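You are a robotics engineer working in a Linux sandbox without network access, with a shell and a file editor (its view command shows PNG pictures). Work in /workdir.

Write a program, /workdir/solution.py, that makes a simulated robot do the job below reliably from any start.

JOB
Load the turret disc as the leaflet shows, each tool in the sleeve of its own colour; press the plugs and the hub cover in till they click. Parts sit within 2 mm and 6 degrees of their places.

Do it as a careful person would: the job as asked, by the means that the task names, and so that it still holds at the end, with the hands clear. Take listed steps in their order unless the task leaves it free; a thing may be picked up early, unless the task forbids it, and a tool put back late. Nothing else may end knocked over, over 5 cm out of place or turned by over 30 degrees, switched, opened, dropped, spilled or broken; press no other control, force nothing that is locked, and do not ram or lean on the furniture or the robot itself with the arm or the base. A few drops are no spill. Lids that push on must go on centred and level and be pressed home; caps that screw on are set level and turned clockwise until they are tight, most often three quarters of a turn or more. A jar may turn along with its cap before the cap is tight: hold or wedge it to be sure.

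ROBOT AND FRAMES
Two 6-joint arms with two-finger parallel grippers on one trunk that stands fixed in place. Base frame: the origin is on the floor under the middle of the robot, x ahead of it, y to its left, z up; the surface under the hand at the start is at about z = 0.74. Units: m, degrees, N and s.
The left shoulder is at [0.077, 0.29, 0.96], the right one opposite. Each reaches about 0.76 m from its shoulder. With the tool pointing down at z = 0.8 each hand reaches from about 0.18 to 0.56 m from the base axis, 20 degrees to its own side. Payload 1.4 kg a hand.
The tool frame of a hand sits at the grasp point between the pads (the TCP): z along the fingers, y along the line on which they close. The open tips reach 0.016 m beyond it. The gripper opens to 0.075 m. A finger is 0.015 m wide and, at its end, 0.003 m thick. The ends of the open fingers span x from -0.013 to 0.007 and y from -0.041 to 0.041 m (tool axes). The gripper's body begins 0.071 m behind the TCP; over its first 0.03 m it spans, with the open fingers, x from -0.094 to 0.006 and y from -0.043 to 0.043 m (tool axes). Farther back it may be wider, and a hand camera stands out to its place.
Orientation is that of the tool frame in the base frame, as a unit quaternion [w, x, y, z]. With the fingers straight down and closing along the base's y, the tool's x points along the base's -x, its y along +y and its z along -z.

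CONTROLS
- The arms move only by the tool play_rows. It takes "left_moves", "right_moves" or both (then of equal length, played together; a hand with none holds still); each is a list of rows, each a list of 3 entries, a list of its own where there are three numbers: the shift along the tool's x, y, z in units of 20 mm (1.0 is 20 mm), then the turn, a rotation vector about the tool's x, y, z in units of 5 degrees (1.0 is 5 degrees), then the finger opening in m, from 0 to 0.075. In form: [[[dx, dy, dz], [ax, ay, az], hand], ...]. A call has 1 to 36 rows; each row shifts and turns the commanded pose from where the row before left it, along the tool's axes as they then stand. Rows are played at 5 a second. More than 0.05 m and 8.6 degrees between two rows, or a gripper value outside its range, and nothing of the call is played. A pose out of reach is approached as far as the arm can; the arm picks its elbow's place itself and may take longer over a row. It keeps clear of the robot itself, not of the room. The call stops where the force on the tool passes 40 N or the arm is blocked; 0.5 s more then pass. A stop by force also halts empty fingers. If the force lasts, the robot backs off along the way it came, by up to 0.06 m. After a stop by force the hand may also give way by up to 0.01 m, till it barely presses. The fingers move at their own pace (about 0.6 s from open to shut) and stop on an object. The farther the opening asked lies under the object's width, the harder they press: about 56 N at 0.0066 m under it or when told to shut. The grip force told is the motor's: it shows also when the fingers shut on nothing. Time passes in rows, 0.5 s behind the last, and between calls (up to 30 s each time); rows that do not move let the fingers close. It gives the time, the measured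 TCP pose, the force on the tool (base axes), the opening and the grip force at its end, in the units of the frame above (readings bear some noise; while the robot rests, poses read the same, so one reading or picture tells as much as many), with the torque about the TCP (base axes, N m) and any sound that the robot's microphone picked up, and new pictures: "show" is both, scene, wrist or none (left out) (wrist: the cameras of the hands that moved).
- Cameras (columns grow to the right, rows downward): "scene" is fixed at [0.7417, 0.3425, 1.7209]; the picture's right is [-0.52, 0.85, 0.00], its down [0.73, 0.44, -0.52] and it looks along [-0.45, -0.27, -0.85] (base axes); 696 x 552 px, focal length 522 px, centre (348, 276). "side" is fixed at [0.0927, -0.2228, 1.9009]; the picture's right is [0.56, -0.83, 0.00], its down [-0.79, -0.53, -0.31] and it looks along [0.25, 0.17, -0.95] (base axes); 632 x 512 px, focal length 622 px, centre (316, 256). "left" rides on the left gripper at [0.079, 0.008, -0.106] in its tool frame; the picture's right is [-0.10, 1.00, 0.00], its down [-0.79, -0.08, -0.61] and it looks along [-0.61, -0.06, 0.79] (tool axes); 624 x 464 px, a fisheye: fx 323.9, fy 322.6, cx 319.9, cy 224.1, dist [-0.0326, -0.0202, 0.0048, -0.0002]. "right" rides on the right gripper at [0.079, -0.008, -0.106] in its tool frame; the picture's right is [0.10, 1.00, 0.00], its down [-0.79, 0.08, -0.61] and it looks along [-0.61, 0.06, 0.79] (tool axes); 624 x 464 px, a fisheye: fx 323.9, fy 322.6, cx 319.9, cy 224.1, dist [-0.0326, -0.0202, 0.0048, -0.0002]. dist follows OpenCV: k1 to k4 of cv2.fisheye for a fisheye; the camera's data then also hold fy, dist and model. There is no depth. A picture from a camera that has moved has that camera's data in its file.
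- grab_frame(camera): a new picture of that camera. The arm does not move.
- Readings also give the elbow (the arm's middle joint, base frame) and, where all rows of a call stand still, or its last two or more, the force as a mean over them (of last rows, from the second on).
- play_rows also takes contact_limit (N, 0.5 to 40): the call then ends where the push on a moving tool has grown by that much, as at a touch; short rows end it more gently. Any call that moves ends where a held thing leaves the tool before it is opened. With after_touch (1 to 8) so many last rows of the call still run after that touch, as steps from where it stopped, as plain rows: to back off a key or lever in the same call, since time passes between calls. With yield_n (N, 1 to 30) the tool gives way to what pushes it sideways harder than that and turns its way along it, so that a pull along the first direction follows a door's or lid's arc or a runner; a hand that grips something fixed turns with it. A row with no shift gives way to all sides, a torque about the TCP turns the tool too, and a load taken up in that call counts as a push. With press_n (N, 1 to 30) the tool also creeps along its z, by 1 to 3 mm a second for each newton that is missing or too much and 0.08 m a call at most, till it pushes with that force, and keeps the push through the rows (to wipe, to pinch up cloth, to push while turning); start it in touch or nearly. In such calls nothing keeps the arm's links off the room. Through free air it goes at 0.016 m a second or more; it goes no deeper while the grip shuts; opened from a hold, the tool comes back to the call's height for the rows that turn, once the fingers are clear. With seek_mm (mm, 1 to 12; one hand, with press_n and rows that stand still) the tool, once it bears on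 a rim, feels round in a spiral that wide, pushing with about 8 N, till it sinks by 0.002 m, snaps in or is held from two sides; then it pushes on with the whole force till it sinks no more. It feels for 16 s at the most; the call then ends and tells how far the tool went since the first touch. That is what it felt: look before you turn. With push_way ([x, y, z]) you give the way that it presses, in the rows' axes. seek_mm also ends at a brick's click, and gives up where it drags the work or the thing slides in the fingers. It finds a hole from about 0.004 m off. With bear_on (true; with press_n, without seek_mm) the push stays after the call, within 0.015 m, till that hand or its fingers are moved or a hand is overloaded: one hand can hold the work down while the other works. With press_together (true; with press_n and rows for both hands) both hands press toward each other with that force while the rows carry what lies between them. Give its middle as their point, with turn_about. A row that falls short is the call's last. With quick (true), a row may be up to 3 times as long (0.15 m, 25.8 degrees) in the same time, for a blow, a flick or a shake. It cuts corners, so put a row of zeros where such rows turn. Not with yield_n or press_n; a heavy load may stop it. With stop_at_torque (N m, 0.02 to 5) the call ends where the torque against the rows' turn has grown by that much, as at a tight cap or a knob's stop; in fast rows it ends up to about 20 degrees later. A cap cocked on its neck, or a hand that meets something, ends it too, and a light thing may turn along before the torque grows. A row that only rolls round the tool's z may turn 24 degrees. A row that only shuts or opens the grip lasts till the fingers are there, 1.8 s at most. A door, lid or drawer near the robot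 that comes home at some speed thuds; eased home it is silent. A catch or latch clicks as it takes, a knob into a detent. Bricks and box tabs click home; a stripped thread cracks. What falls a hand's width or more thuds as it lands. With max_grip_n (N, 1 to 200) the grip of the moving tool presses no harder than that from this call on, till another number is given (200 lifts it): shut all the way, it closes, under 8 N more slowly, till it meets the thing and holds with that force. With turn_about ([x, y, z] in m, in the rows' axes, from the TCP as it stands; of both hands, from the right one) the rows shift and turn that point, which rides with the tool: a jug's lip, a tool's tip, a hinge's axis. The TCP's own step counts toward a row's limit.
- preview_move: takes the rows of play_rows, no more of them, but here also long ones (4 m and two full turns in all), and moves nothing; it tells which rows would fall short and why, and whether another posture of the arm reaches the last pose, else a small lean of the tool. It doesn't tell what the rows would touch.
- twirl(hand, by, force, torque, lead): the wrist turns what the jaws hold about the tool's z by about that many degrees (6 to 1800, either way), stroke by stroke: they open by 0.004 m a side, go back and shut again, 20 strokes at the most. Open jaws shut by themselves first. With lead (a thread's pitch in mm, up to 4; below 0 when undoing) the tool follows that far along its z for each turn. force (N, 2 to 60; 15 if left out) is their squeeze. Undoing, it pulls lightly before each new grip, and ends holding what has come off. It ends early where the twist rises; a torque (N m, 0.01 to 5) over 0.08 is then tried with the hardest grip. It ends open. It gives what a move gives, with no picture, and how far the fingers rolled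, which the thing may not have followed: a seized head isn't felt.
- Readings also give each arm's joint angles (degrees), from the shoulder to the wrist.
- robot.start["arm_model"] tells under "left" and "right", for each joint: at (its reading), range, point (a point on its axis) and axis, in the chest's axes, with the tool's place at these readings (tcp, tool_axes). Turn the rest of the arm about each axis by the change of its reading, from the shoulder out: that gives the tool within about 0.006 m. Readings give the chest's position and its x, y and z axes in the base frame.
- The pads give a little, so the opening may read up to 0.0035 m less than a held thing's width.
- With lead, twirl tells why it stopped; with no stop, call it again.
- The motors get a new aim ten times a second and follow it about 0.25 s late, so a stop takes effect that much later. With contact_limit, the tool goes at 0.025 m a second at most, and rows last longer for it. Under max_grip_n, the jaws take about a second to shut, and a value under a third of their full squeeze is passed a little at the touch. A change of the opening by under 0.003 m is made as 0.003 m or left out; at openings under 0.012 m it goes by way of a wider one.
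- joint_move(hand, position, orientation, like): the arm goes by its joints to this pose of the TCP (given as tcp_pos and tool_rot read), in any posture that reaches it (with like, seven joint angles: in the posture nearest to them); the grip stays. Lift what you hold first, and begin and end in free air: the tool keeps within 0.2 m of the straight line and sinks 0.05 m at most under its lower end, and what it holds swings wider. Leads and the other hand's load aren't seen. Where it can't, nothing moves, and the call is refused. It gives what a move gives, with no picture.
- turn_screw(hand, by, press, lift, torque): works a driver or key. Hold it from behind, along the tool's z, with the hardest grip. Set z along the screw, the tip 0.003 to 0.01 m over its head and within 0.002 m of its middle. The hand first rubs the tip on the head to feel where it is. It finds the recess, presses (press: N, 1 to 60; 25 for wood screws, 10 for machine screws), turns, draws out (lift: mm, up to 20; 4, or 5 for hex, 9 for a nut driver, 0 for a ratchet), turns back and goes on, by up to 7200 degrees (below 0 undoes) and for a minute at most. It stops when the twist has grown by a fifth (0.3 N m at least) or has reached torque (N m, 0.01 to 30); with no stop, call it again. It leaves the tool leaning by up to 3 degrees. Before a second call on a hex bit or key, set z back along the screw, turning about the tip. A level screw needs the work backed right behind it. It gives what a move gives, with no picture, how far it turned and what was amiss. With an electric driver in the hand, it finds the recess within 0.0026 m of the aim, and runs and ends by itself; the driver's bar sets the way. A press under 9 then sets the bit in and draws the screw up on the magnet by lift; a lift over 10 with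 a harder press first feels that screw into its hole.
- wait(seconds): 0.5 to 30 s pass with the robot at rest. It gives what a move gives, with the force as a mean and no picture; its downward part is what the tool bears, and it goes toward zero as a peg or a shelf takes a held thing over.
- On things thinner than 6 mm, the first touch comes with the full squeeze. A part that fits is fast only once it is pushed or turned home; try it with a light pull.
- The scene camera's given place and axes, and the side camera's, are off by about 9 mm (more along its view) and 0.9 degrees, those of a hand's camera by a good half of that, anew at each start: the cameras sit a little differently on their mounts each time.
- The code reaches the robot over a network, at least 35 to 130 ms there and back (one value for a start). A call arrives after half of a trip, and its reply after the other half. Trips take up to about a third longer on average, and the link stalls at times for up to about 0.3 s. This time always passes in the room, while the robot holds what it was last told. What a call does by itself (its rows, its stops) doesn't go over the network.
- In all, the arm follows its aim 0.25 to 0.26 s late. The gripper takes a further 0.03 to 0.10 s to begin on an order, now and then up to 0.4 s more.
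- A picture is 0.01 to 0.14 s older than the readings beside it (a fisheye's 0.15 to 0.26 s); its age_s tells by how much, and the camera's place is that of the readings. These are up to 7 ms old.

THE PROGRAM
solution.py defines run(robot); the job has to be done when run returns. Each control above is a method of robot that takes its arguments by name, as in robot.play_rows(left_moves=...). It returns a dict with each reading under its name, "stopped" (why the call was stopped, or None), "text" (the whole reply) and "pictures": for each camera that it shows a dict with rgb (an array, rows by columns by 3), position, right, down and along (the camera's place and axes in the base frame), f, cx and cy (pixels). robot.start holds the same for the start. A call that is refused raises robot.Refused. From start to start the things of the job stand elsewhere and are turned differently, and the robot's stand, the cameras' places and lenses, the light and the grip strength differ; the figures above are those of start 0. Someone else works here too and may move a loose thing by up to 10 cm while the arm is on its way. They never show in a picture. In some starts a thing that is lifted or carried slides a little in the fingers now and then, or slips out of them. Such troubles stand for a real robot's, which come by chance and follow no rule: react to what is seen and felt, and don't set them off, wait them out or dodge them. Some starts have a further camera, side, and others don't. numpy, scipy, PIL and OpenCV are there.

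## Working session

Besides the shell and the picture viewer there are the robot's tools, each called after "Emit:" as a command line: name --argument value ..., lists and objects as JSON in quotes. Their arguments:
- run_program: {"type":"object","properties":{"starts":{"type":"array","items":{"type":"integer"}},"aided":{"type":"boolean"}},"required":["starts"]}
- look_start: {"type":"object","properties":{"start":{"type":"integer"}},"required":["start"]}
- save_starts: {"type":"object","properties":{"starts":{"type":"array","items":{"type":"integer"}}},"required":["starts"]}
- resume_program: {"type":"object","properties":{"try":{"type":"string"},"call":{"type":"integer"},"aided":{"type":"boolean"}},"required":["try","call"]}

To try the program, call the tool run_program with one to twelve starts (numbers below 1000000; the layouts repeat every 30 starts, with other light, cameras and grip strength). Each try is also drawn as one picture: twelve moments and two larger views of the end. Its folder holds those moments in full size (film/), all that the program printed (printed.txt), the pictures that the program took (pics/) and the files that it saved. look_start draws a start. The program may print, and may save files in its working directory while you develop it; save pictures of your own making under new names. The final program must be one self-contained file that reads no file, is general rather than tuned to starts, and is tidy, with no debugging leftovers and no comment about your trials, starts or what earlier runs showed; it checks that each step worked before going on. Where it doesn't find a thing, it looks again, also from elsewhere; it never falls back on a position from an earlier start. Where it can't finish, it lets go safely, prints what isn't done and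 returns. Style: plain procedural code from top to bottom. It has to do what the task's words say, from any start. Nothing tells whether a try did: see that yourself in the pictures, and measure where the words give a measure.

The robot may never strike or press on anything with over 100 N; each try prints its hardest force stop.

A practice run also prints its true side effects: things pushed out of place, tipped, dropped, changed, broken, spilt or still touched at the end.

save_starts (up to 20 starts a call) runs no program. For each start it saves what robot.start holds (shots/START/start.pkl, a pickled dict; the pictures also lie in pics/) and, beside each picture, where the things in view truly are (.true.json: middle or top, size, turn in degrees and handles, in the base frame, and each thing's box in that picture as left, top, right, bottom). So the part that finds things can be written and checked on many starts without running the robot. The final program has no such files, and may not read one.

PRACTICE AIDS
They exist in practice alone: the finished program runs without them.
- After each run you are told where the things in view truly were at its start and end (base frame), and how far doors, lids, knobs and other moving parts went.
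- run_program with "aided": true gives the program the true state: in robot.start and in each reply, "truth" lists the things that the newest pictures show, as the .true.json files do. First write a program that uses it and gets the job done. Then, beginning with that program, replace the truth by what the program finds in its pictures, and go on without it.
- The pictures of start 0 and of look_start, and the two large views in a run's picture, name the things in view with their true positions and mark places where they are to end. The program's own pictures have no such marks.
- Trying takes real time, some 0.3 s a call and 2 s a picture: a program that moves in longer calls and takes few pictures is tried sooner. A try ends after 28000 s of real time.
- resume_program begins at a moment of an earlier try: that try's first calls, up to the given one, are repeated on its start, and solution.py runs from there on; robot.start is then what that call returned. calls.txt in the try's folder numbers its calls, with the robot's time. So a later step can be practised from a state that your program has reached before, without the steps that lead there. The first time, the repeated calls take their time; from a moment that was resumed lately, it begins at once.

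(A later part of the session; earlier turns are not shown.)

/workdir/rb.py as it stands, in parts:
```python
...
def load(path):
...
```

View /workdir/v/m.png

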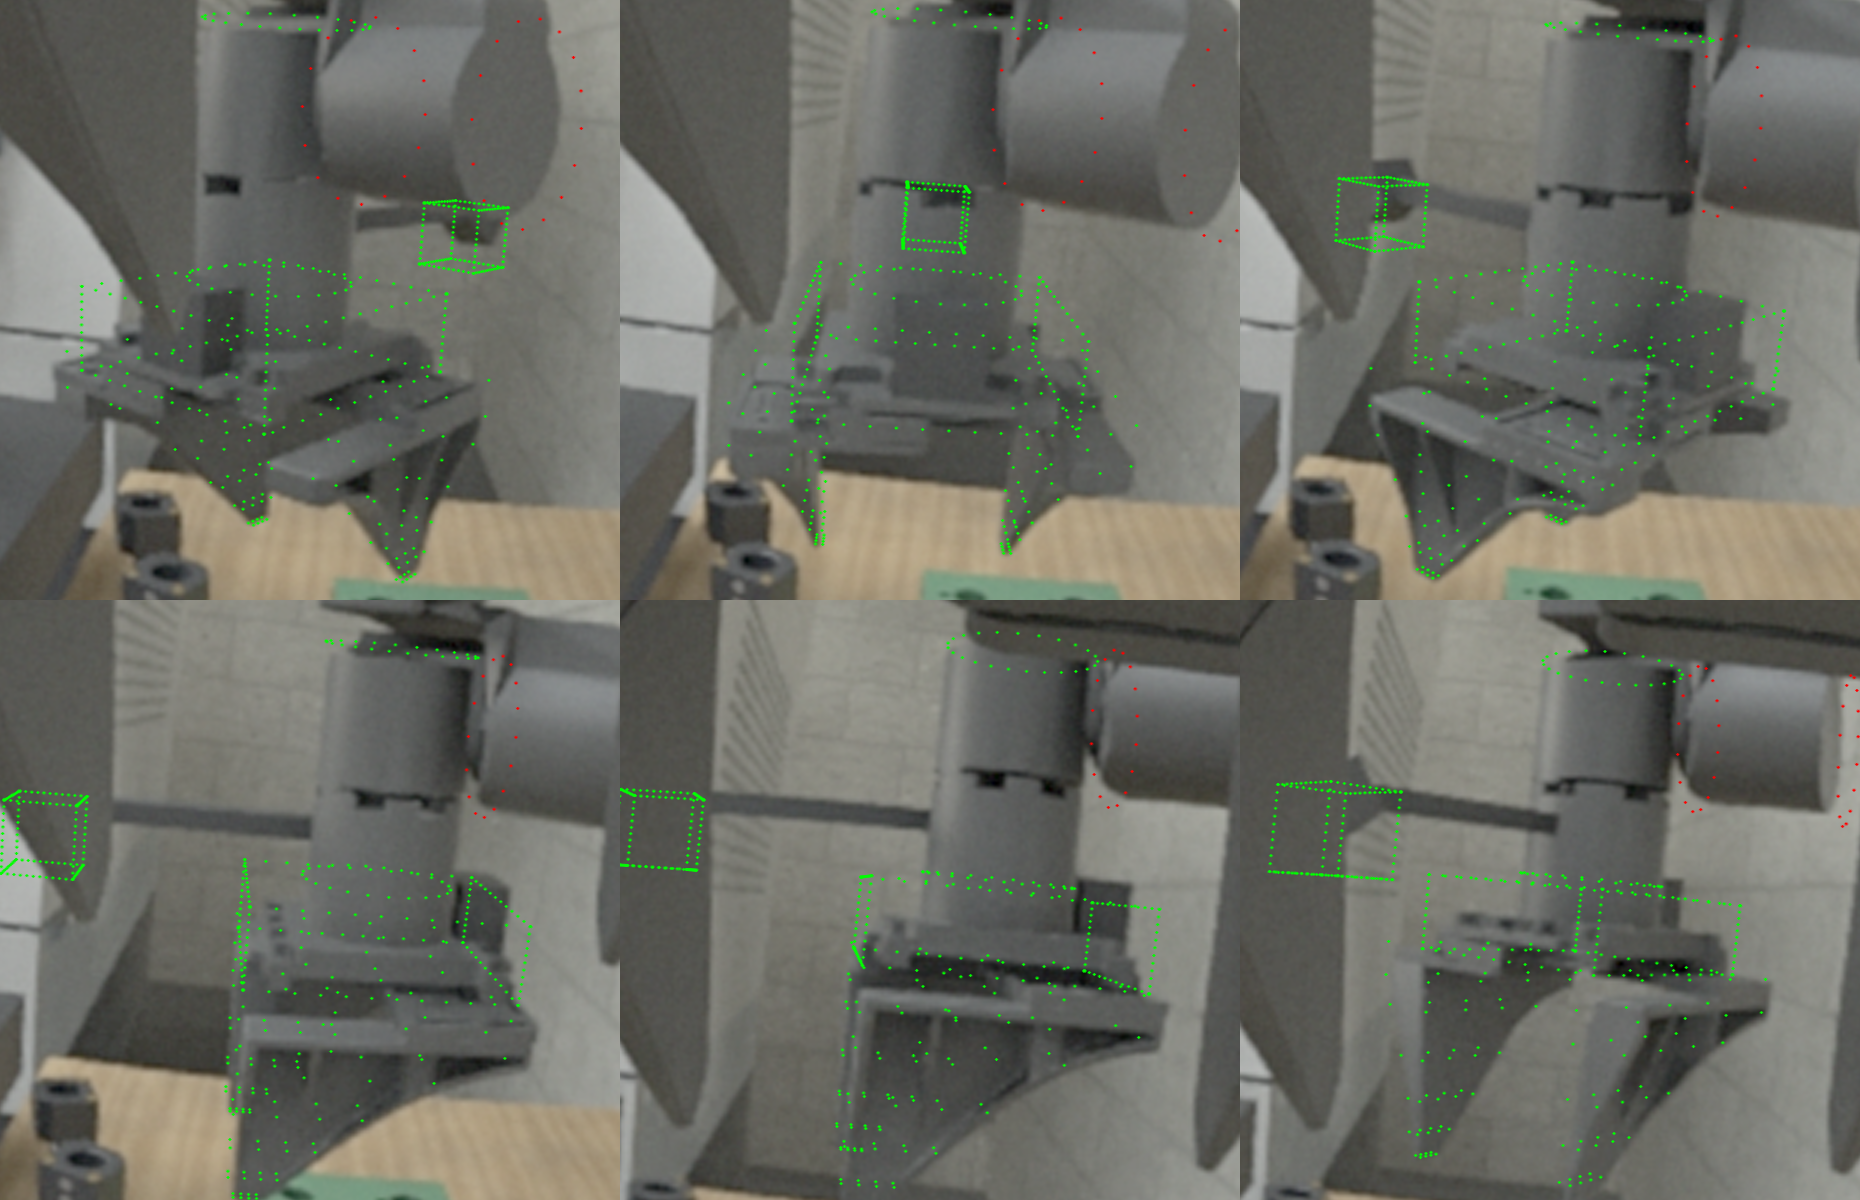

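```bash
cd /workdir && ls -la && cat src/a_math.py && ls runs
```

```text
total 7108
drwxr-xr-x  9 agent agent    4096 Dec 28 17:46 .
drwxr-xr-x 22 root  root     4096 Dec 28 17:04 ..
drwxr-xr-x  2 agent agent    4096 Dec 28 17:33 __pycache__
-rw-r--r--  1 agent agent 7197583 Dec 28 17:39 cal.pkl
-rw-r--r--  1 agent agent    2554 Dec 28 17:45 calv.pkl
-rw-r--r--  1 agent agent    4854 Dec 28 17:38 dfit.py
-rw-r--r--  1 agent agent    1301 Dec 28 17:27 kin.py
-rw-r--r--  1 agent agent     906 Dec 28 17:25 mont.py
-rw-r--r--  1 agent agent    1087 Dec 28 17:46 oldcal.py
drwxr-xr-x  2 agent agent    4096 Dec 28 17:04 pics
-rw-r--r--  1 agent agent    2742 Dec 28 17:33 rb.py
drwxr-xr-x 10 agent agent    4096 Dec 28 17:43 runs
drwxr-xr-x 32 agent agent    4096 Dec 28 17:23 shots
-rw-r--r--  1 agent agent     791 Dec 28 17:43 solution.py
drwxr-xr-x  2 agent agent    4096 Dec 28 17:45 src
drwxr-xr-x  3 agent agent    4096 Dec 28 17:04 start0
drwxr-xr-x  2 agent agent    4096 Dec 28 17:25 v
-rw-r--r--  1 agent agent    1815 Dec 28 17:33 vis.py
import numpy as np
import cv2
from scipy.ndimage import gaussian_filter1d
from scipy.spatial.transform import Rotation

DEG = np.pi / 180
HANDS = ("left", "right")
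UP = np.array([0.0, 0.0, 1.0])
DOWN = np.diag([-1.0, 1.0, -1.0, 1.0])


# ---------------------------------------------------------------- poses (4 x 4 matrices, or stacks of them)

def unit(v):
    return v / (np.linalg.norm(v, axis=-1, keepdims=True) + 1e-12)


def pose(place=(0, 0, 0), turn=np.eye(3)):
    place, turn = np.asarray(place, float), np.asarray(turn, float)
    out = np.zeros(np.broadcast_shapes(place.shape[:-1], turn.shape[:-2]) + (4, 4))
    out[..., :3, :3], out[..., :3, 3], out[..., 3, 3] = turn, place, 1
    return out


def spin(axis, angle):
    """A turn about the x, y or z axis (0, 1, 2)."""
    i, j = (axis + 1) % 3, (axis + 2) % 3
    out = np.zeros(np.shape(angle) + (4, 4)) + np.eye(4)
    out[..., i, i] = out[..., j, j] = np.cos(angle)
    out[..., j, i], out[..., i, j] = np.sin(angle), -np.sin(angle)
    return out


def inverse(t):
    back = np.swapaxes(t[..., :3, :3], -1, -2)
    return pose(-(back @ t[..., :3, 3:])[..., 0], back)


def carry(t, points):
    return np.asarray(points) @ np.swapaxes(t[..., :3, :3], -1, -2) + (t[..., None, :3, 3] if t.ndim > 2 else t[:3, 3])


def from_six(v):
    return pose(v[..., :3], Rotation.from_rotvec(v[..., 3:]).as_matrix())


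def to_six(t):
    return np.concatenate([t[..., :3, 3], Rotation.from_matrix(t[..., :3, :3]).as_rotvec()], -1)


def raised(t, height):
    return pose(np.multiply.outer(height, UP)) @ t


def wrapped(angle):
    return (angle + np.pi) % (2 * np.pi) - np.pi


def heading(t):
    return np.arctan2(t[..., 1, 0], t[..., 0, 0])


def slant(t):
    return np.arccos(np.clip(t[..., 2, 2], -1, 1))


def ring(count, first=0.0):
    angle = first + np.arange(count) * 2 * np.pi / count
    return np.stack([np.cos(angle), np.sin(angle), 0 * angle], 1)


# ---------------------------------------------------------------- arm kinematics

def make_arm(start, hand):
    """Link lengths and joint ranges, with the joints counted from upper arm upright and tool down."""
    model, used = start["arm_model"][hand], [0, 1, 3, 4, 5, 6]
    zero = np.array([0, 0, 90, 90, 90, 0]) * DEG
    chest = pose(start["chest position"])
    frame, points, signs = chest, [], []
    for k, j in enumerate(used):
        axis, point = unit(np.array(model["axis"][j])), np.array(model["point"][j])
        points.append(carry(frame, point))
        signs.append(np.sign((frame[:3, :3] @ axis).sum()))
        frame = frame @ pose(point, Rotation.from_rotvec(axis * (zero[k] - model["at"][j] * DEG)).as_matrix()) @ pose(-point)
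    wrist = np.array([points[5][0], points[5][1], points[4][2]])
    links = np.diff([[*points[0][:2], points[1][2]], points[1], points[2], points[3], wrist, carry(frame, model["tcp"])], axis=0)
    limits = np.sort((np.array(model["range"])[used] * DEG - zero[:, None]) * np.array(signs)[:, None], 1)
    return dict(hand=hand, base=np.array([*points[0][:2], points[1][2]]), links=links * [1, 0, 1], limits=limits)


def joint_frames(arm, q):
    frames = [pose(arm["base"]) @ spin(2, q[..., 0])]
    for k, axis in enumerate((1, 1, 1, 0)):
        frames.append(frames[-1] @ pose(arm["links"][k]) @ spin(axis, q[..., k + 1]))
    return frames + [frames[-1] @ spin(2, q[..., 5]) @ pose(arm["links"][4]) @ DOWN]


def forward(arm, q):
    return joint_frames(arm, q)[-1]


def joints_for(arm, tool):
    """Joint angles for a tool pose; NaN where the arm is too short."""
    _, upper, fore, drop, grip = arm["links"]
    wrist = tool @ DOWN @ pose(-grip)
    x, y, z = np.moveaxis(wrist[..., :3, 3] - arm["base"], -1, 0)
    yaw = np.arctan2(y, x)
    m = spin(2, -yaw) @ wrist
    pitch = np.arctan2(m[..., 0, 2], m[..., 2, 2])
    out = np.hypot(x, y) - arm["links"][0, 0] - drop[2] * np.sin(pitch)
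    up = z - drop[2] * np.cos(pitch)
    a, b, span = np.linalg.norm(upper), np.linalg.norm(fore), np.hypot(out, up)
    cosine = (a * a + span * span - b * b) / (2 * a * span)
    shoulder = np.arctan2(out, up) - np.arccos(np.where(np.abs(cosine) < 0.995, cosine, np.nan))
    forearm = np.arctan2(out - a * np.sin(shoulder), up - a * np.cos(shoulder)) - np.arctan2(fore[0], fore[2])
    return np.stack([yaw, shoulder, forearm - shoulder, wrapped(pitch - forearm), -np.arcsin(np.clip(m[..., 1, 2], -1, 1)),
                     np.arctan2(m[..., 1, 0], m[..., 1, 1])], -1)
003_start4
004_start0
005_start0
006_start0
006_start1
007_start1
007_start3
008_start0
```

```bash
cd /workdir && cat rb.py vis.py dfit.py mont.py oldcal.py
```

```text
import numpy as np, os, sys, time, pickle
from scipy.spatial.transform import Rotation as Rot
np.set_printoptions(precision=4,suppress=True,linewidth=200)
def R_of(q): return Rot.from_quat([q[1],q[2],q[3],q[0]]).as_matrix()
DOWN=np.diag([-1.,1.,-1.])
def Rz(d): return Rot.from_euler('z',d,degrees=True).as_matrix()
def Ry(d): return Rot.from_euler('y',d,degrees=True).as_matrix()
def Rx(d): return Rot.from_euler('x',d,degrees=True).as_matrix()
def rows_to(p0,R0,p1,R1,w,step=0.03,ang=7):
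    rv=Rot.from_matrix(R0.T@R1).as_rotvec()
    n=int(max(1,np.ceil(np.linalg.norm(p1-p0)/step),np.ceil(np.degrees(np.linalg.norm(rv))/ang)))
    rows=[];R=R0
    for i in range(n):
        rows.append([list(R.T@(p1-p0)/n/0.02),list(np.degrees(rv)/n/5),w]); R=R@Rot.from_rotvec(rv/n).as_matrix()
    return rows
STD=('time','chest','left_','right_','left joints','right joints')
def extra(r): return ' | '.join(l for l in r['text'].split('\n') if not l.startswith(STD))
class Log:
    def __init__(s,robot):
        s.r=robot; s.start=robot.start; s.Refused=robot.Refused; s.f=open('log.pkl','wb'); s.n=0; s.dump('start',{},robot.start)
    def dump(s,name,kw,r):
        import cv2
        q=dict(r); q['pictures']={c:{**{k:v for k,v in p.items() if k!='rgb'},'png':cv2.imencode('.png',p['rgb'])[1]} for c,p in r.get('pictures',{}).items()}
        pickle.dump((name,kw,q),s.f); s.f.flush()
    def __getattr__(s,name):
        def f(**kw):
            r=getattr(s.r,name)(**kw); s.n+=1; s.dump(name,kw,r); return r
        return f
def load(path):
    import cv2
    out=[]
    with open(path+'/log.pkl','rb') as f:
        while True:
            try: n,kw,r=pickle.load(f)
            except EOFError: break
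            for p in r['pictures'].values(): p['rgb']=cv2.imdecode(p.pop('png'),cv2.IMREAD_COLOR)
            out.append((n,kw,r))
    return out
class Arms:
    def __init__(s,robot):
        s.r=robot; st=robot.start
        s.cmd={h:(np.array(st[h+'_tcp_pos']),R_of(st[h+'_tool_rot'])) for h in('left','right')}
        s.w={h:min(0.075,st[h+'_width']) for h in s.cmd}
    def go(s,h,p,R=None,w=None,show='none',still=2,step=0.03,quiet=False,**kw):
        p=np.array(p,float); R=s.cmd[h][1] if R is None else R; w=s.w[h] if w is None else w
        rows=rows_to(*s.cmd[h],p,R,w,step)
        r=s.r.play_rows(**{h+'_moves':rows+[[[0,0,0],[0,0,0],w]]*still},show=show,**kw)
        s.cmd[h]=(p,R); s.w[h]=w
        if not quiet: s.say(h,r)
        return r
    def say(s,h,r):
        p,R=s.cmd[h]
        print(s.r.n,h,p,'err',np.round((np.array(r[h+'_tcp_pos'])-p)*1000,1),np.round(np.degrees(Rot.from_matrix(R_of(r[h+'_tool_rot'])@R.T).as_rotvec()),2),r[h+'_force'],r[h+'_width'],r[h+'_gripper_force'],r['stopped'],r['time'],extra(r))
from kin import *
import cv2
def proj(c,X):
    """camera-frame points -> pixels"""
    X=np.asarray(X,float)
    if 'dist' not in c: return np.stack([c['f']*X[...,0]/X[...,2]+c['cx'],c['f']*X[...,1]/X[...,2]+c['cy']],-1)
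    r=np.hypot(X[...,0],X[...,1])+1e-12; t=np.arctan2(r,X[...,2]); k=c['dist']; t2=t*t
    s=t*(1+t2*(k[0]+t2*(k[1]+t2*(k[2]+t2*k[3]))))/r
    return np.stack([c['f']*s*X[...,0]+c['cx'],c['fy']*s*X[...,1]+c['cy']],-1)
def rays(c,uv):
    uv=np.asarray(uv,float); x=(uv[...,0]-c['cx'])/c['f']; y=(uv[...,1]-c['cy'])/c.get('fy',c['f'])
    if 'dist' not in c:
        d=np.stack([x,y,np.ones_like(x)],-1); return d/np.linalg.norm(d,axis=-1,keepdims=True)
    rd=np.hypot(x,y)+1e-12; t=rd.copy(); k=c['dist']
    for _ in range(12):
        t2=t*t; t=rd/(1+t2*(k[0]+t2*(k[1]+t2*(k[2]+t2*k[3]))))
    s=np.sin(t)/rd
    return np.stack([s*x,s*y,np.cos(t)],-1)
def T_(R,p):
    T=np.eye(4);T[:3,:3]=R;T[:3,3]=p;return T
def inv(T): return T_(T[:3,:3].T,-T[:3,:3].T@T[:3,3])
def app(T,X): return np.asarray(X)@T[:3,:3].T+T[:3,3]
def camT(c):
    U,_,V=np.linalg.svd(np.stack([c['right'],c['down'],c['along']],1)); return T_(U@V,c['position'])
def ex(v): return T_(Rot.from_rotvec(v[3:6]).as_matrix(),v[:3])
def lg(T): return np.r_[T[:3,3],Rot.from_matrix(T[:3,:3]).as_rotvec()]
def rectify(c,Tco,x0,x1,y0,y1,z,res):
    xs=np.arange(x0,x1,res);ys=np.arange(y0,y1,res)
    G=np.stack(list(np.meshgrid(xs,ys))+[np.full((len(ys),len(xs)),z)],-1)
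    uv=proj(c,app(Tco,G)).astype(np.float32)
    return cv2.remap(c['rgb'],uv[...,0],uv[...,1],cv2.INTER_CUBIC)
def save(n,im): cv2.imwrite(n,im[...,::-1])
def pic(path):
    import json
    c=json.load(open(path+'.json')); c={k:np.array(v) if isinstance(v,list) else v for k,v in c.items()}
    c['rgb']=cv2.imread(path+'.png')[...,::-1].copy(); return c
from vis import *
from scipy.ndimage import gaussian_filter1d
ANG=np.radians(180+45*np.arange(8)); U8=np.stack([np.cos(ANG),np.sin(ANG),0*ANG],1)
LCOL=np.array([[160,45,45],[42,85,165],[180,155,35],[40,112,58],[172,172,168],[180,155,35],[180,88,25],[180,155,35]],float)
GREY=np.array([103,107,108.])
def seg(a,b,n,trim=0.15):
    a=np.array(a,float);b=np.array(b,float);t=np.linspace(trim,1-trim,n)[:,None]
    return a+t*(b-a),np.tile((b-a)/np.linalg.norm(b-a),(n,1))
def circ(c,r,n):
    a=np.arange(n)*2*np.pi/n; u=np.stack([np.cos(a),np.sin(a),0*a],1)
    return np.array(c)+r*u,np.stack([-u[:,1],u[:,0],0*a],1)
G0=np.array([0.0473,0.0090,0.0086,0.0006,0.1175,0.085,0.0103,0.0,0.0])  # label ring, half x, half y, x shift, apothem, hole ring, hole r, hole z, outline z
def disc_edges(g=G0):
    P=[];Tn=[];C=[];K=[]
    for k in range(8):
        c=U8[k]*g[0]+[g[3],0,0]; q=[c+[sx*g[1],sy*g[2],0] for sx,sy in((1,1),(-1,1),(-1,-1),(1,-1))]
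        for i in range(4):
            p,t=seg(q[i],q[(i+1)%4],5);P.append(p);Tn.append(t);d=LCOL[k]-GREY;C+=[d/np.linalg.norm(d)]*5;K+=[0]*5
        v=np.array([-U8[k][1],U8[k][0],0])*g[4]*np.tan(np.pi/8);c=U8[k]*g[4]+[0,0,g[8]]
        p,t=seg(c-v,c+v,14,0.06);P.append(p);Tn.append(t);C+=[np.zeros(3)]*14;K+=[1]*14
        p,t=circ(U8[k]*g[5]+[0,0,g[7]],g[6],12);P.append(p);Tn.append(t);C+=[-np.ones(3)/3**.5]*12;K+=[2]*12
    return np.concatenate(P),np.concatenate(Tn),np.array(C),np.array(K)
def gmask(c):
    if 'ok' not in c:
        g=c['rgb'].astype(np.float32); H,W=g.shape[:2]
        dark=(cv2.GaussianBlur(g,(0,0),1.5).max(2)<0.62*np.percentile(g.max(2),75)).astype(np.uint8)
        dark=cv2.morphologyEx(dark,cv2.MORPH_OPEN,np.ones((3,3)))
        n,lab=cv2.connectedComponents(dark); m=np.isin(lab,[l for l in set(lab[400:440,260:380].ravel())|{lab[0,0],lab[0,-1]} if l>0])
        c['ok']=cv2.dilate(m.astype(np.uint8),np.ones((7,7)))==0; c['fl']=g
    return c['ok']
def search(c,T,P,Tn,C,rad):
    ok=gmask(c); X=app(T,P); uv=proj(c,X); t=proj(c,X+Tn@T[:3,:3].T*1e-4)-uv; t/=np.linalg.norm(t,axis=1)[:,None]
    n=np.stack([t[:,1],-t[:,0]],1)   # towards the inside
    s=np.arange(-rad-2,rad+2.01,0.5); prof=0
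    for o in (-1,0,1):
        q=(uv[:,None]+s[None,:,None]*n[:,None]+o*t[:,None]).astype(np.float32)
        prof=prof+cv2.remap(c['fl'],q[...,0],q[...,1],cv2.INTER_LINEAR)/3
    d=gaussian_filter1d(prof,1.5,axis=1,order=1)*2
    g=np.where(C.any(1)[:,None],np.einsum('nsc,nc->ns',d,C),np.linalg.norm(d,axis=2))[:,3:-3]; s=s[3:-3]
    pk=np.zeros(g.shape,bool); pk[:,1:-1]=(g[:,1:-1]>=g[:,2:])&(g[:,1:-1]>g[:,:-2])
    sc=np.where(pk,g*np.exp(-0.5*(s/(rad*0.9))**2),0); j=sc.argmax(1).clip(1,len(s)-2); i=np.arange(len(P))
    a,b,e=g[i,j-1],g[i,j],g[i,j+1]; off=s[j]+0.5*(0.5*(a-e)/np.minimum(a-2*b+e,-1e-6)).clip(-1,1)
    H,W=ok.shape; iu=np.round(uv).astype(int); good=(iu[:,0]>4)&(iu[:,0]<W-5)&(iu[:,1]>4)&(iu[:,1]<H-5)&(X[:,2]>0.02)
    good&=ok[iu[:,1].clip(0,H-1),iu[:,0].clip(0,W-1)]
    return uv+off[:,None]*n,n,np.where(good&(sc[i,j]>0),np.clip((b-2)/8,0,1),0),good
def fit(c,T,P,Tn,C,K,rads=(8,5,3,2,2),wk=np.array([1,0.7,0.3])):
    for rad in rads:
        m,n,w,good=search(c,T,P,Tn,C,rad); w=w*wk[K]
        for it in range(4):
            X=app(T,P); r=((proj(c,X)-m)*n).sum(1)
            Jm=np.stack([((proj(c,app(T@ex(d),P))-m)*n).sum(1)-r for d in np.eye(6)*1e-6],1)/1e-6
            ww=w/(1+(r/(0.17*rad))**2); H=(Jm*ww[:,None]).T@Jm
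            T=T@ex(-np.linalg.solve(H+np.eye(6)*10,Jm.T@(ww*r)))
    return T,m,n,ww,r,good,H
def coarse(c,Tw,D,span=0.09):
    res=0.002; im=rectify(c,inv(Tw),D[0]-span-0.07,D[0]+span+0.07,D[1]-span-0.07,D[1]+span+0.07,D[2],res).astype(np.float32)
    ch=im/(im.sum(2,keepdims=True)+30); ch=cv2.GaussianBlur(ch-ch.mean(2,keepdims=True),(0,0),1.5); best=None
    for yaw in range(-16,17,4):
        for sc in (0.9,1,1.1):
            t=np.zeros((71,71,3),np.float32)
            for k in range(8):
                p=Rz(yaw)@U8[k]*0.0473*sc/res+35; q=np.array([p+Rz(yaw)@[sx*4.5,sy*4.5,0] for sx,sy in((1,1),(-1,1),(-1,-1),(1,-1))])[:,:2]
                cv2.fillConvexPoly(t,np.round(q*16).astype(np.int32),(LCOL[k]/LCOL[k].sum()-1/3).tolist(),shift=4)
            m=cv2.matchTemplate(ch,cv2.GaussianBlur(t,(0,0),1.5),cv2.TM_CCOEFF_NORMED); _,v,_,l=cv2.minMaxLoc(m)
            if best is None or v>best[0]: best=(v,yaw,sc,np.array([D[0]-span+l[0]*res,D[1]-span+l[1]*res,D[2]]))
    v,yaw,sc,p=best; p=Tw[:3,3]+(p-Tw[:3,3])/sc
    return inv(Tw)@T_(Rz(yaw),p),v
def draw(c,T,P,w=None,S=2,im=None,col=(0,255,0)):
    if im is None: im=cv2.resize(c['rgb'],None,fx=S,fy=S,interpolation=cv2.INTER_CUBIC)
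    for k,u in enumerate(proj(c,app(T,P))):
        if np.abs(u).max()<2000: cv2.circle(im,tuple(np.round(((u+0.5)*S-0.5)*16).astype(int)),14,col if w is None or w[k]>0.1 else (255,0,255),-1,cv2.LINE_AA,4)
    return im
import sys
from PIL import Image, ImageDraw
def mont(files,out,cols=3,scale=1.0,crop=None,labels=None):
    ims=[f if isinstance(f,Image.Image) else Image.open(f).convert('RGB') for f in files]
    if crop: ims=[i.crop(crop) for i in ims]
    if scale!=1: ims=[i.resize((int(i.width*scale),int(i.height*scale)),Image.LANCZOS) for i in ims]
    W=max(i.width for i in ims);H=max(i.height for i in ims)
    o=Image.new('RGB',(W*min(cols,len(ims)),H*((len(ims)+cols-1)//cols)))
    d=ImageDraw.Draw(o)
    for k,im in enumerate(ims):
        o.paste(im,((k%cols)*W,(k//cols)*H))
        l=labels[k] if labels else (files[k].split('/')[-1] if isinstance(files[k],str) else '')
        d.text(((k%cols)*W+3,(k//cols)*H+3),str(l),fill=(255,255,0))
    o.save(out)
if __name__=='__main__':
    cols=int(sys.argv[1]);scale=float(sys.argv[2]);crop=eval(sys.argv[3])
    mont(sys.argv[4:],'v/m.png',cols,scale,crop)
import sys; sys.path.insert(0,'/workdir'); sys.path.insert(0,'/workdir/src')
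from vis import *
from a_math import *
V=pickle.load(open('/workdir/calv.pkl','rb'))
def grav(arm,q):
    F=joint_frames(arm,q); P=[f[...,:3,3] for f in F]
    ms=[((P[2]+P[3])/2,1.0,2),(P[3],0.5,3),(P[4],0.4,4),(carry(F[5],np.array([[-0.044,0,-0.1]]))[...,0,:],0.7,5)]
    return np.stack([sum((np.cross(c-P[j],[0,0,-9.81*w])*F[j][...,:3,ax]).sum(-1) for c,w,l in ms if l>=j) for j,ax in((1,1),(2,1),(3,1),(4,0))],-1)
def true_tool(run,st,h,r):
    """in the disc's frame"""
    v,M=V[run,h]; arm=make_arm(st,h); q=joints_for(arm,T_(R_of(r[h+'_tool_rot']),r[h+'_tcp_pos']))
    q=q+v[:6]+np.pad(grav(arm,q)*v[6:10]*0.01,(1,1)); Di=inverse(pose([v[16],v[17],0.798])@spin(2,v[18]))
    return Di@forward(arm,q),M@from_six(v[10:16]),[Di@f for f in joint_frames(arm,q)]
def box(x0,x1,y0,y1,z0,z1):
    c=np.array([[x,y,z] for x in(x0,x1) for y in(y0,y1) for z in(z0,z1)]); t=np.linspace(0,1,12)[:,None]
    return np.concatenate([c[i]+t*(c[j]-c[i]) for i in range(8) for j in range(i) if bin(i^j).count('1')==1])
```

```bash
cd /workdir && cat solution.py; ls start0/pics shots/0 shots/0/pics; cat shots/0/pics/*scene*.true.json | head -60; python3 -c "
import pickle
s=pickle.load(open('shots/0/start.pkl','rb'))
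print(s.keys()); print(s['text'])
"
```

```text
import sys; sys.path.insert(0,'/workdir')
from kin import *
def run(robot):
    sys.stdout=open('out.txt','w')
    robot=Log(robot); A=Arms(robot); go=A.go
    go('left',[0.28,0.3,1.0],DOWN); go('right',[0.28,-0.3,1.0],DOWN)
    for h,sg in (('left',1),('right',-1)):
        go(h,[0.25,0.48*sg,0.95],Rz(60*sg)@Ry(8)@DOWN)
        for w in (0.075,0.06,0.045,0.03,0.015,0.0,0.075):
            go(h,A.cmd[h][0],w=w,still=4); go(h,A.cmd[h][0],show='wrist')
        go(h,[0.28,0.3*sg,1.0],DOWN)
    go('right',[0.33,-0.12,1.08],Rz(80)@Ry(-45)@DOWN)
    for yaw in (-130,-90,-45,0,45):
        go('left',[0.33+0.044*(1-np.cos(np.radians(yaw)))*0,0.12,0.93],Rz(yaw)@DOWN)
        go('right',[0.33,-0.12,1.08],show='wrist')
        go('right',[0.33,-0.12,1.0],show='wrist')
    sys.stdout.flush()
shots/0:
pics
start.pkl

shots/0/pics:
000_left.json
000_left.png
000_left.true.json
000_right.json
000_right.png
000_right.true.json
000_scene.json
000_scene.png
000_scene.true.json
000_side.json
000_side.png
000_side.true.json

start0/pics:
000_left.json
000_left.png
000_right.json
000_right.png
000_scene.json
000_scene.png
000_side.json
000_side.png
{"time_s": 0.0, "things": [{"name": "tool holder", "centre": [0.206, 0.378, 0.775], "size": [0.044, 0.044, 0.07], "yaw": 22.0, "tilt": 0, "foot_top_z": [0.74, 0.81], "box": [489, 318, 516, 348]}, {"name": "red reducing sleeve", "centre": [0.309, -0.335, 0.758], "size": [0.032, 0.032, 0.036], "yaw": 128.0, "tilt": 0, "foot_top_z": [0.74, 0.776], "box": [182, 217, 198, 236]}, {"name": "spotting drill", "centre": [0.44, -0.458, 0.786], "size": [0.01, 0.01, 0.085], "yaw": -90.0, "tilt": 0, "foot_top_z": [0.744, 0.829], "box": [97, 225, 112, 244]}, {"name": "tool holder", "centre": [0.303, 0.087, 0.775],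 "size": [0.044, 0.044, 0.07], "yaw": -164.0, "tilt": 0, "foot_top_z": [0.74, 0.81], "box": [338, 287, 363, 318]}, {"name": "blue reducing sleeve", "centre": [0.501, -0.256, 0.758], "size": [0.032, 0.032, 0.036], "yaw": -49.0, "tilt": 0, "foot_top_z": [0.74, 0.776], "box": [150, 295, 169, 315]}, {"name": "twist drill", "centre": [0.44, -0.296, 0.798], "size": [0.012, 0.012, 0.108], "yaw": -90.0, "tilt": 0, "foot_top_z": [0.744, 0.851], "box": [150, 250, 168, 277]}, {"name": "tool holder", "centre": [0.222, 0.148, 0.775], "size": [0.044, 0.044, 0.07], "yaw": 26.0, "tilt": 0, "foot_top_z": [0.74, 0.81], "box": [384, 273, 407, 303]}, {"name": "green reducing sleeve", "centre": [0.443, -0.5, 0.758], "size": [0.032, 0.032, 0.036], "yaw": -2.0, "tilt": 0, "foot_top_z": [0.74, 0.776], "box": [86, 227, 102, 244]}, {"name": "reamer", "centre": [0.44, -0.404, 0.794], "size": [0.015, 0.015, 0.1], "yaw": -90.0, "tilt": 0, "foot_top_z": [0.744, 0.844], "box": [111, 229, 131, 256]}, {"name": "tool holder", "centre": [0.239, 0.28, 0.775], "size": [0.044, 0.044, 0.07], "yaw": -114.0, "tilt": 0, "foot_top_z": [0.74, 0.81], "box": [433, 305, 464, 338]}, {"name": "white reducing sleeve", "centre": [0.214, -0.251, 0.758], "size": [0.032, 0.032, 0.036], "yaw": -145.0, "tilt": 0, "foot_top_z": [0.74, 0.776], "box": [238, 205, 252, 224]}, {"name": "countersink", "centre": [0.529, -0.085, 0.782], "size": [0.028, 0.028, 0.084], "yaw": -177.0, "tilt": 0, "foot_top_z": [0.74, 0.824], "box": [203, 339, 222, 363]}, {"name": "tool holder", "centre": [0.525, 0.227, 0.775], "size": [0.044, 0.044, 0.07], "yaw": 104.0, "tilt": 0, "foot_top_z": [0.74, 0.81], "box": [339, 415, 369, 450]}, {"name": "orange reducing sleeve", "centre": [0.322, -0.452, 0.758], "size": [0.032, 0.032, 0.036], "yaw": 24.0, "tilt":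 0, "foot_top_z": [0.74, 0.776], "box": [140, 200, 157, 219]}, {"name": "bar stop", "centre": [0.416, -0.183, 0.778], "size": [0.028, 0.028, 0.076], "yaw": 165.0, "tilt": 0, "foot_top_z": [0.74, 0.816], "box": [201, 272, 216, 298]}, {"name": "blanking plug", "centre": [0.208, -0.139, 0.753], "size": [0.042, 0.042, 0.027], "yaw": 153.0, "tilt": 0, "foot_top_z": [0.74, 0.767], "box": [277, 227, 296, 242]}]}dict_keys(['stopped', 'text', 'time', 'left_tcp_pos', 'left_tool_rot', 'left_force', 'left_moment', 'left_width', 'left_gripper_force', 'left_joint angles', 'left_elbow', 'right_tcp_pos', 'right_tool_rot', 'right_force', 'right_moment', 'right_width', 'right_gripper_force', 'right_joint angles', 'right_elbow', 'chest position', 'chest axes', 'pictures', 'arm_model'])
time: 0.0
left_tcp_pos: [0.3088, 0.1289, 0.9799]
left_tool_rot: [0.0, -0.002, 1.0, 0.003]
left_force: [-0.3, 1.1, 0.9]
left_moment: [-0.02, 0.0, -0.04]
left_width: 0.075
left_gripper_force: 0.1
left_joint angles: [30.4, 14.8, 0.0, 87.8, 77.5, 90.2, 30.6]
left_elbow: [0.135, 0.2559, 1.2151]
right_tcp_pos: [0.2937, -0.1591, 1.0175]
right_tool_rot: [-0.001, 0.001, 1.0, 0.001]
right_force: [0.4, -0.6, -0.7]
right_moment: [-0.01, 0.01, 0.04]
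right_width: 0.075
right_gripper_force: 0.1
right_joint angles: [26.8, 9.1, 0.0, 86.2, 84.7, 89.8, 26.9]
right_elbow: [0.1149, -0.2722, 1.2211]
chest position: [0.0, -0.0001, 0.96]
chest axes: [[1.0, 0.0004, 0.0], [-0.0004, 1.0, 0.0], [0.0, 0.0, 1.0]]
```

View /workdir/start0/pics/000_scene.png

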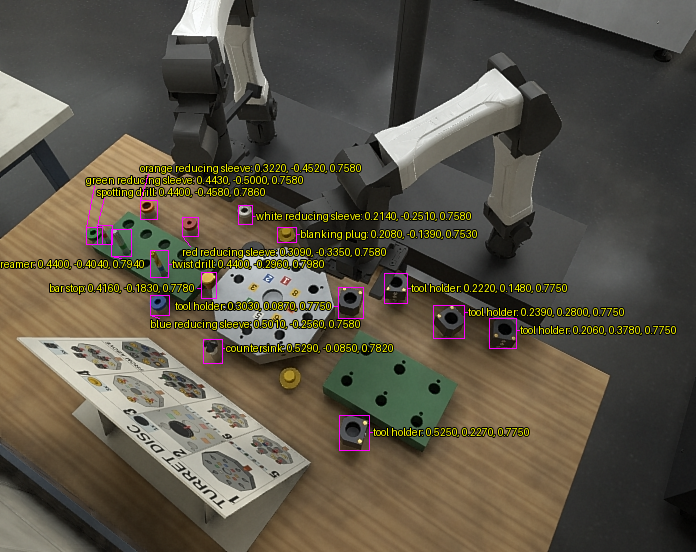

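View /workdir/start0/pics/000_side.png

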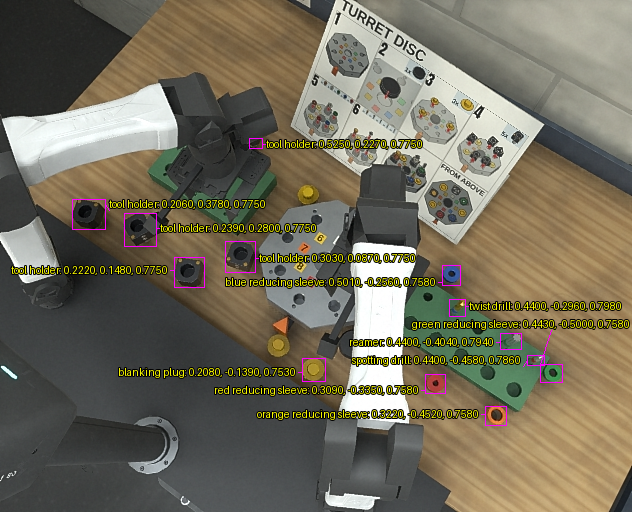

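```bash
cd /workdir && ls v pics runs/*/ | head -120; cat kin.py
```

```text
pics:

runs/003_start4/:
pics

runs/004_start0/:
calls.txt
film
film.png
pics
printed.txt
solution.py

runs/005_start0/:
calls.txt
film
film.png
log.pkl
pics
printed.txt
solution.py

runs/006_start0/:
calls.txt
film
film.png
log.pkl
pics
printed.txt
solution.py

runs/006_start1/:
film
film.png
log.pkl
pics
printed.txt
solution.py

runs/007_start1/:
calls.txt
film
film.png
log.pkl
pics
printed.txt
solution.py

runs/007_start3/:
calls.txt
film
film.png
log.pkl
pics
printed.txt
solution.py

runs/008_start0/:
calls.txt
film
film.png
log.pkl
out.txt
pics
printed.txt
solution.py

v:
a.png
l.png
m.png
m1.png
m2.png
m3.png
m4.png
from rb import *
J=[0,1,3,4,5,6]
def rod(a,t):
    K=np.array([[0,-a[2],a[1]],[a[2],0,-a[0]],[-a[1],a[0],0]]); return np.eye(3)+np.sin(t)*K+(1-np.cos(t))*K@K
def model(st,h):
    m=st['arm_model'][h]; c=np.array(st['chest position'])
    ax=np.array(m['axis'])[J]; ax/=np.linalg.norm(ax,axis=1)[:,None]
    U,_,V=np.linalg.svd(np.array(m['tool_axes']).T)
    return dict(q0=np.radians(m['at'])[J],pt=np.array(m['point'])[J]+c,ax=ax,p=np.array(m['tcp'])+c,R=U@V,lim=np.radians(m['range'])[J])
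def fk(m,q,full=False):
    R=np.eye(3);t=np.zeros(3);P=[];A=[]
    for i in range(6):
        P.append(R@m['pt'][i]+t);A.append(R@m['ax'][i])
        Q=rod(m['ax'][i],q[i]-m['q0'][i]); t=t+R@(m['pt'][i]-Q@m['pt'][i]); R=R@Q
    if full: return R@m['p']+t,R@m['R'],np.array(P),np.array(A)
    return R@m['p']+t,R@m['R']
def ik(m,p,R,q=None):
    q=m['q0'].copy() if q is None else q.copy()
    for it in range(60):
        pp,RR,P,A=fk(m,q,True)
        e=np.r_[p-pp,Rot.from_matrix(R@RR.T).as_rotvec()*0.3]
        if np.abs(e).max()<1e-5: return q
        Jm=np.r_[np.cross(A,pp-P).T,A.T*0.3]
        d=np.linalg.solve(Jm.T@Jm+1e-5*np.eye(6),Jm.T@e); q+=d*min(1,0.3/np.abs(d).max())
    return None
def margin(m,q): return -99 if q is None else np.degrees(np.minimum(q-m['lim'][:,0],m['lim'][:,1]-q).min())
```

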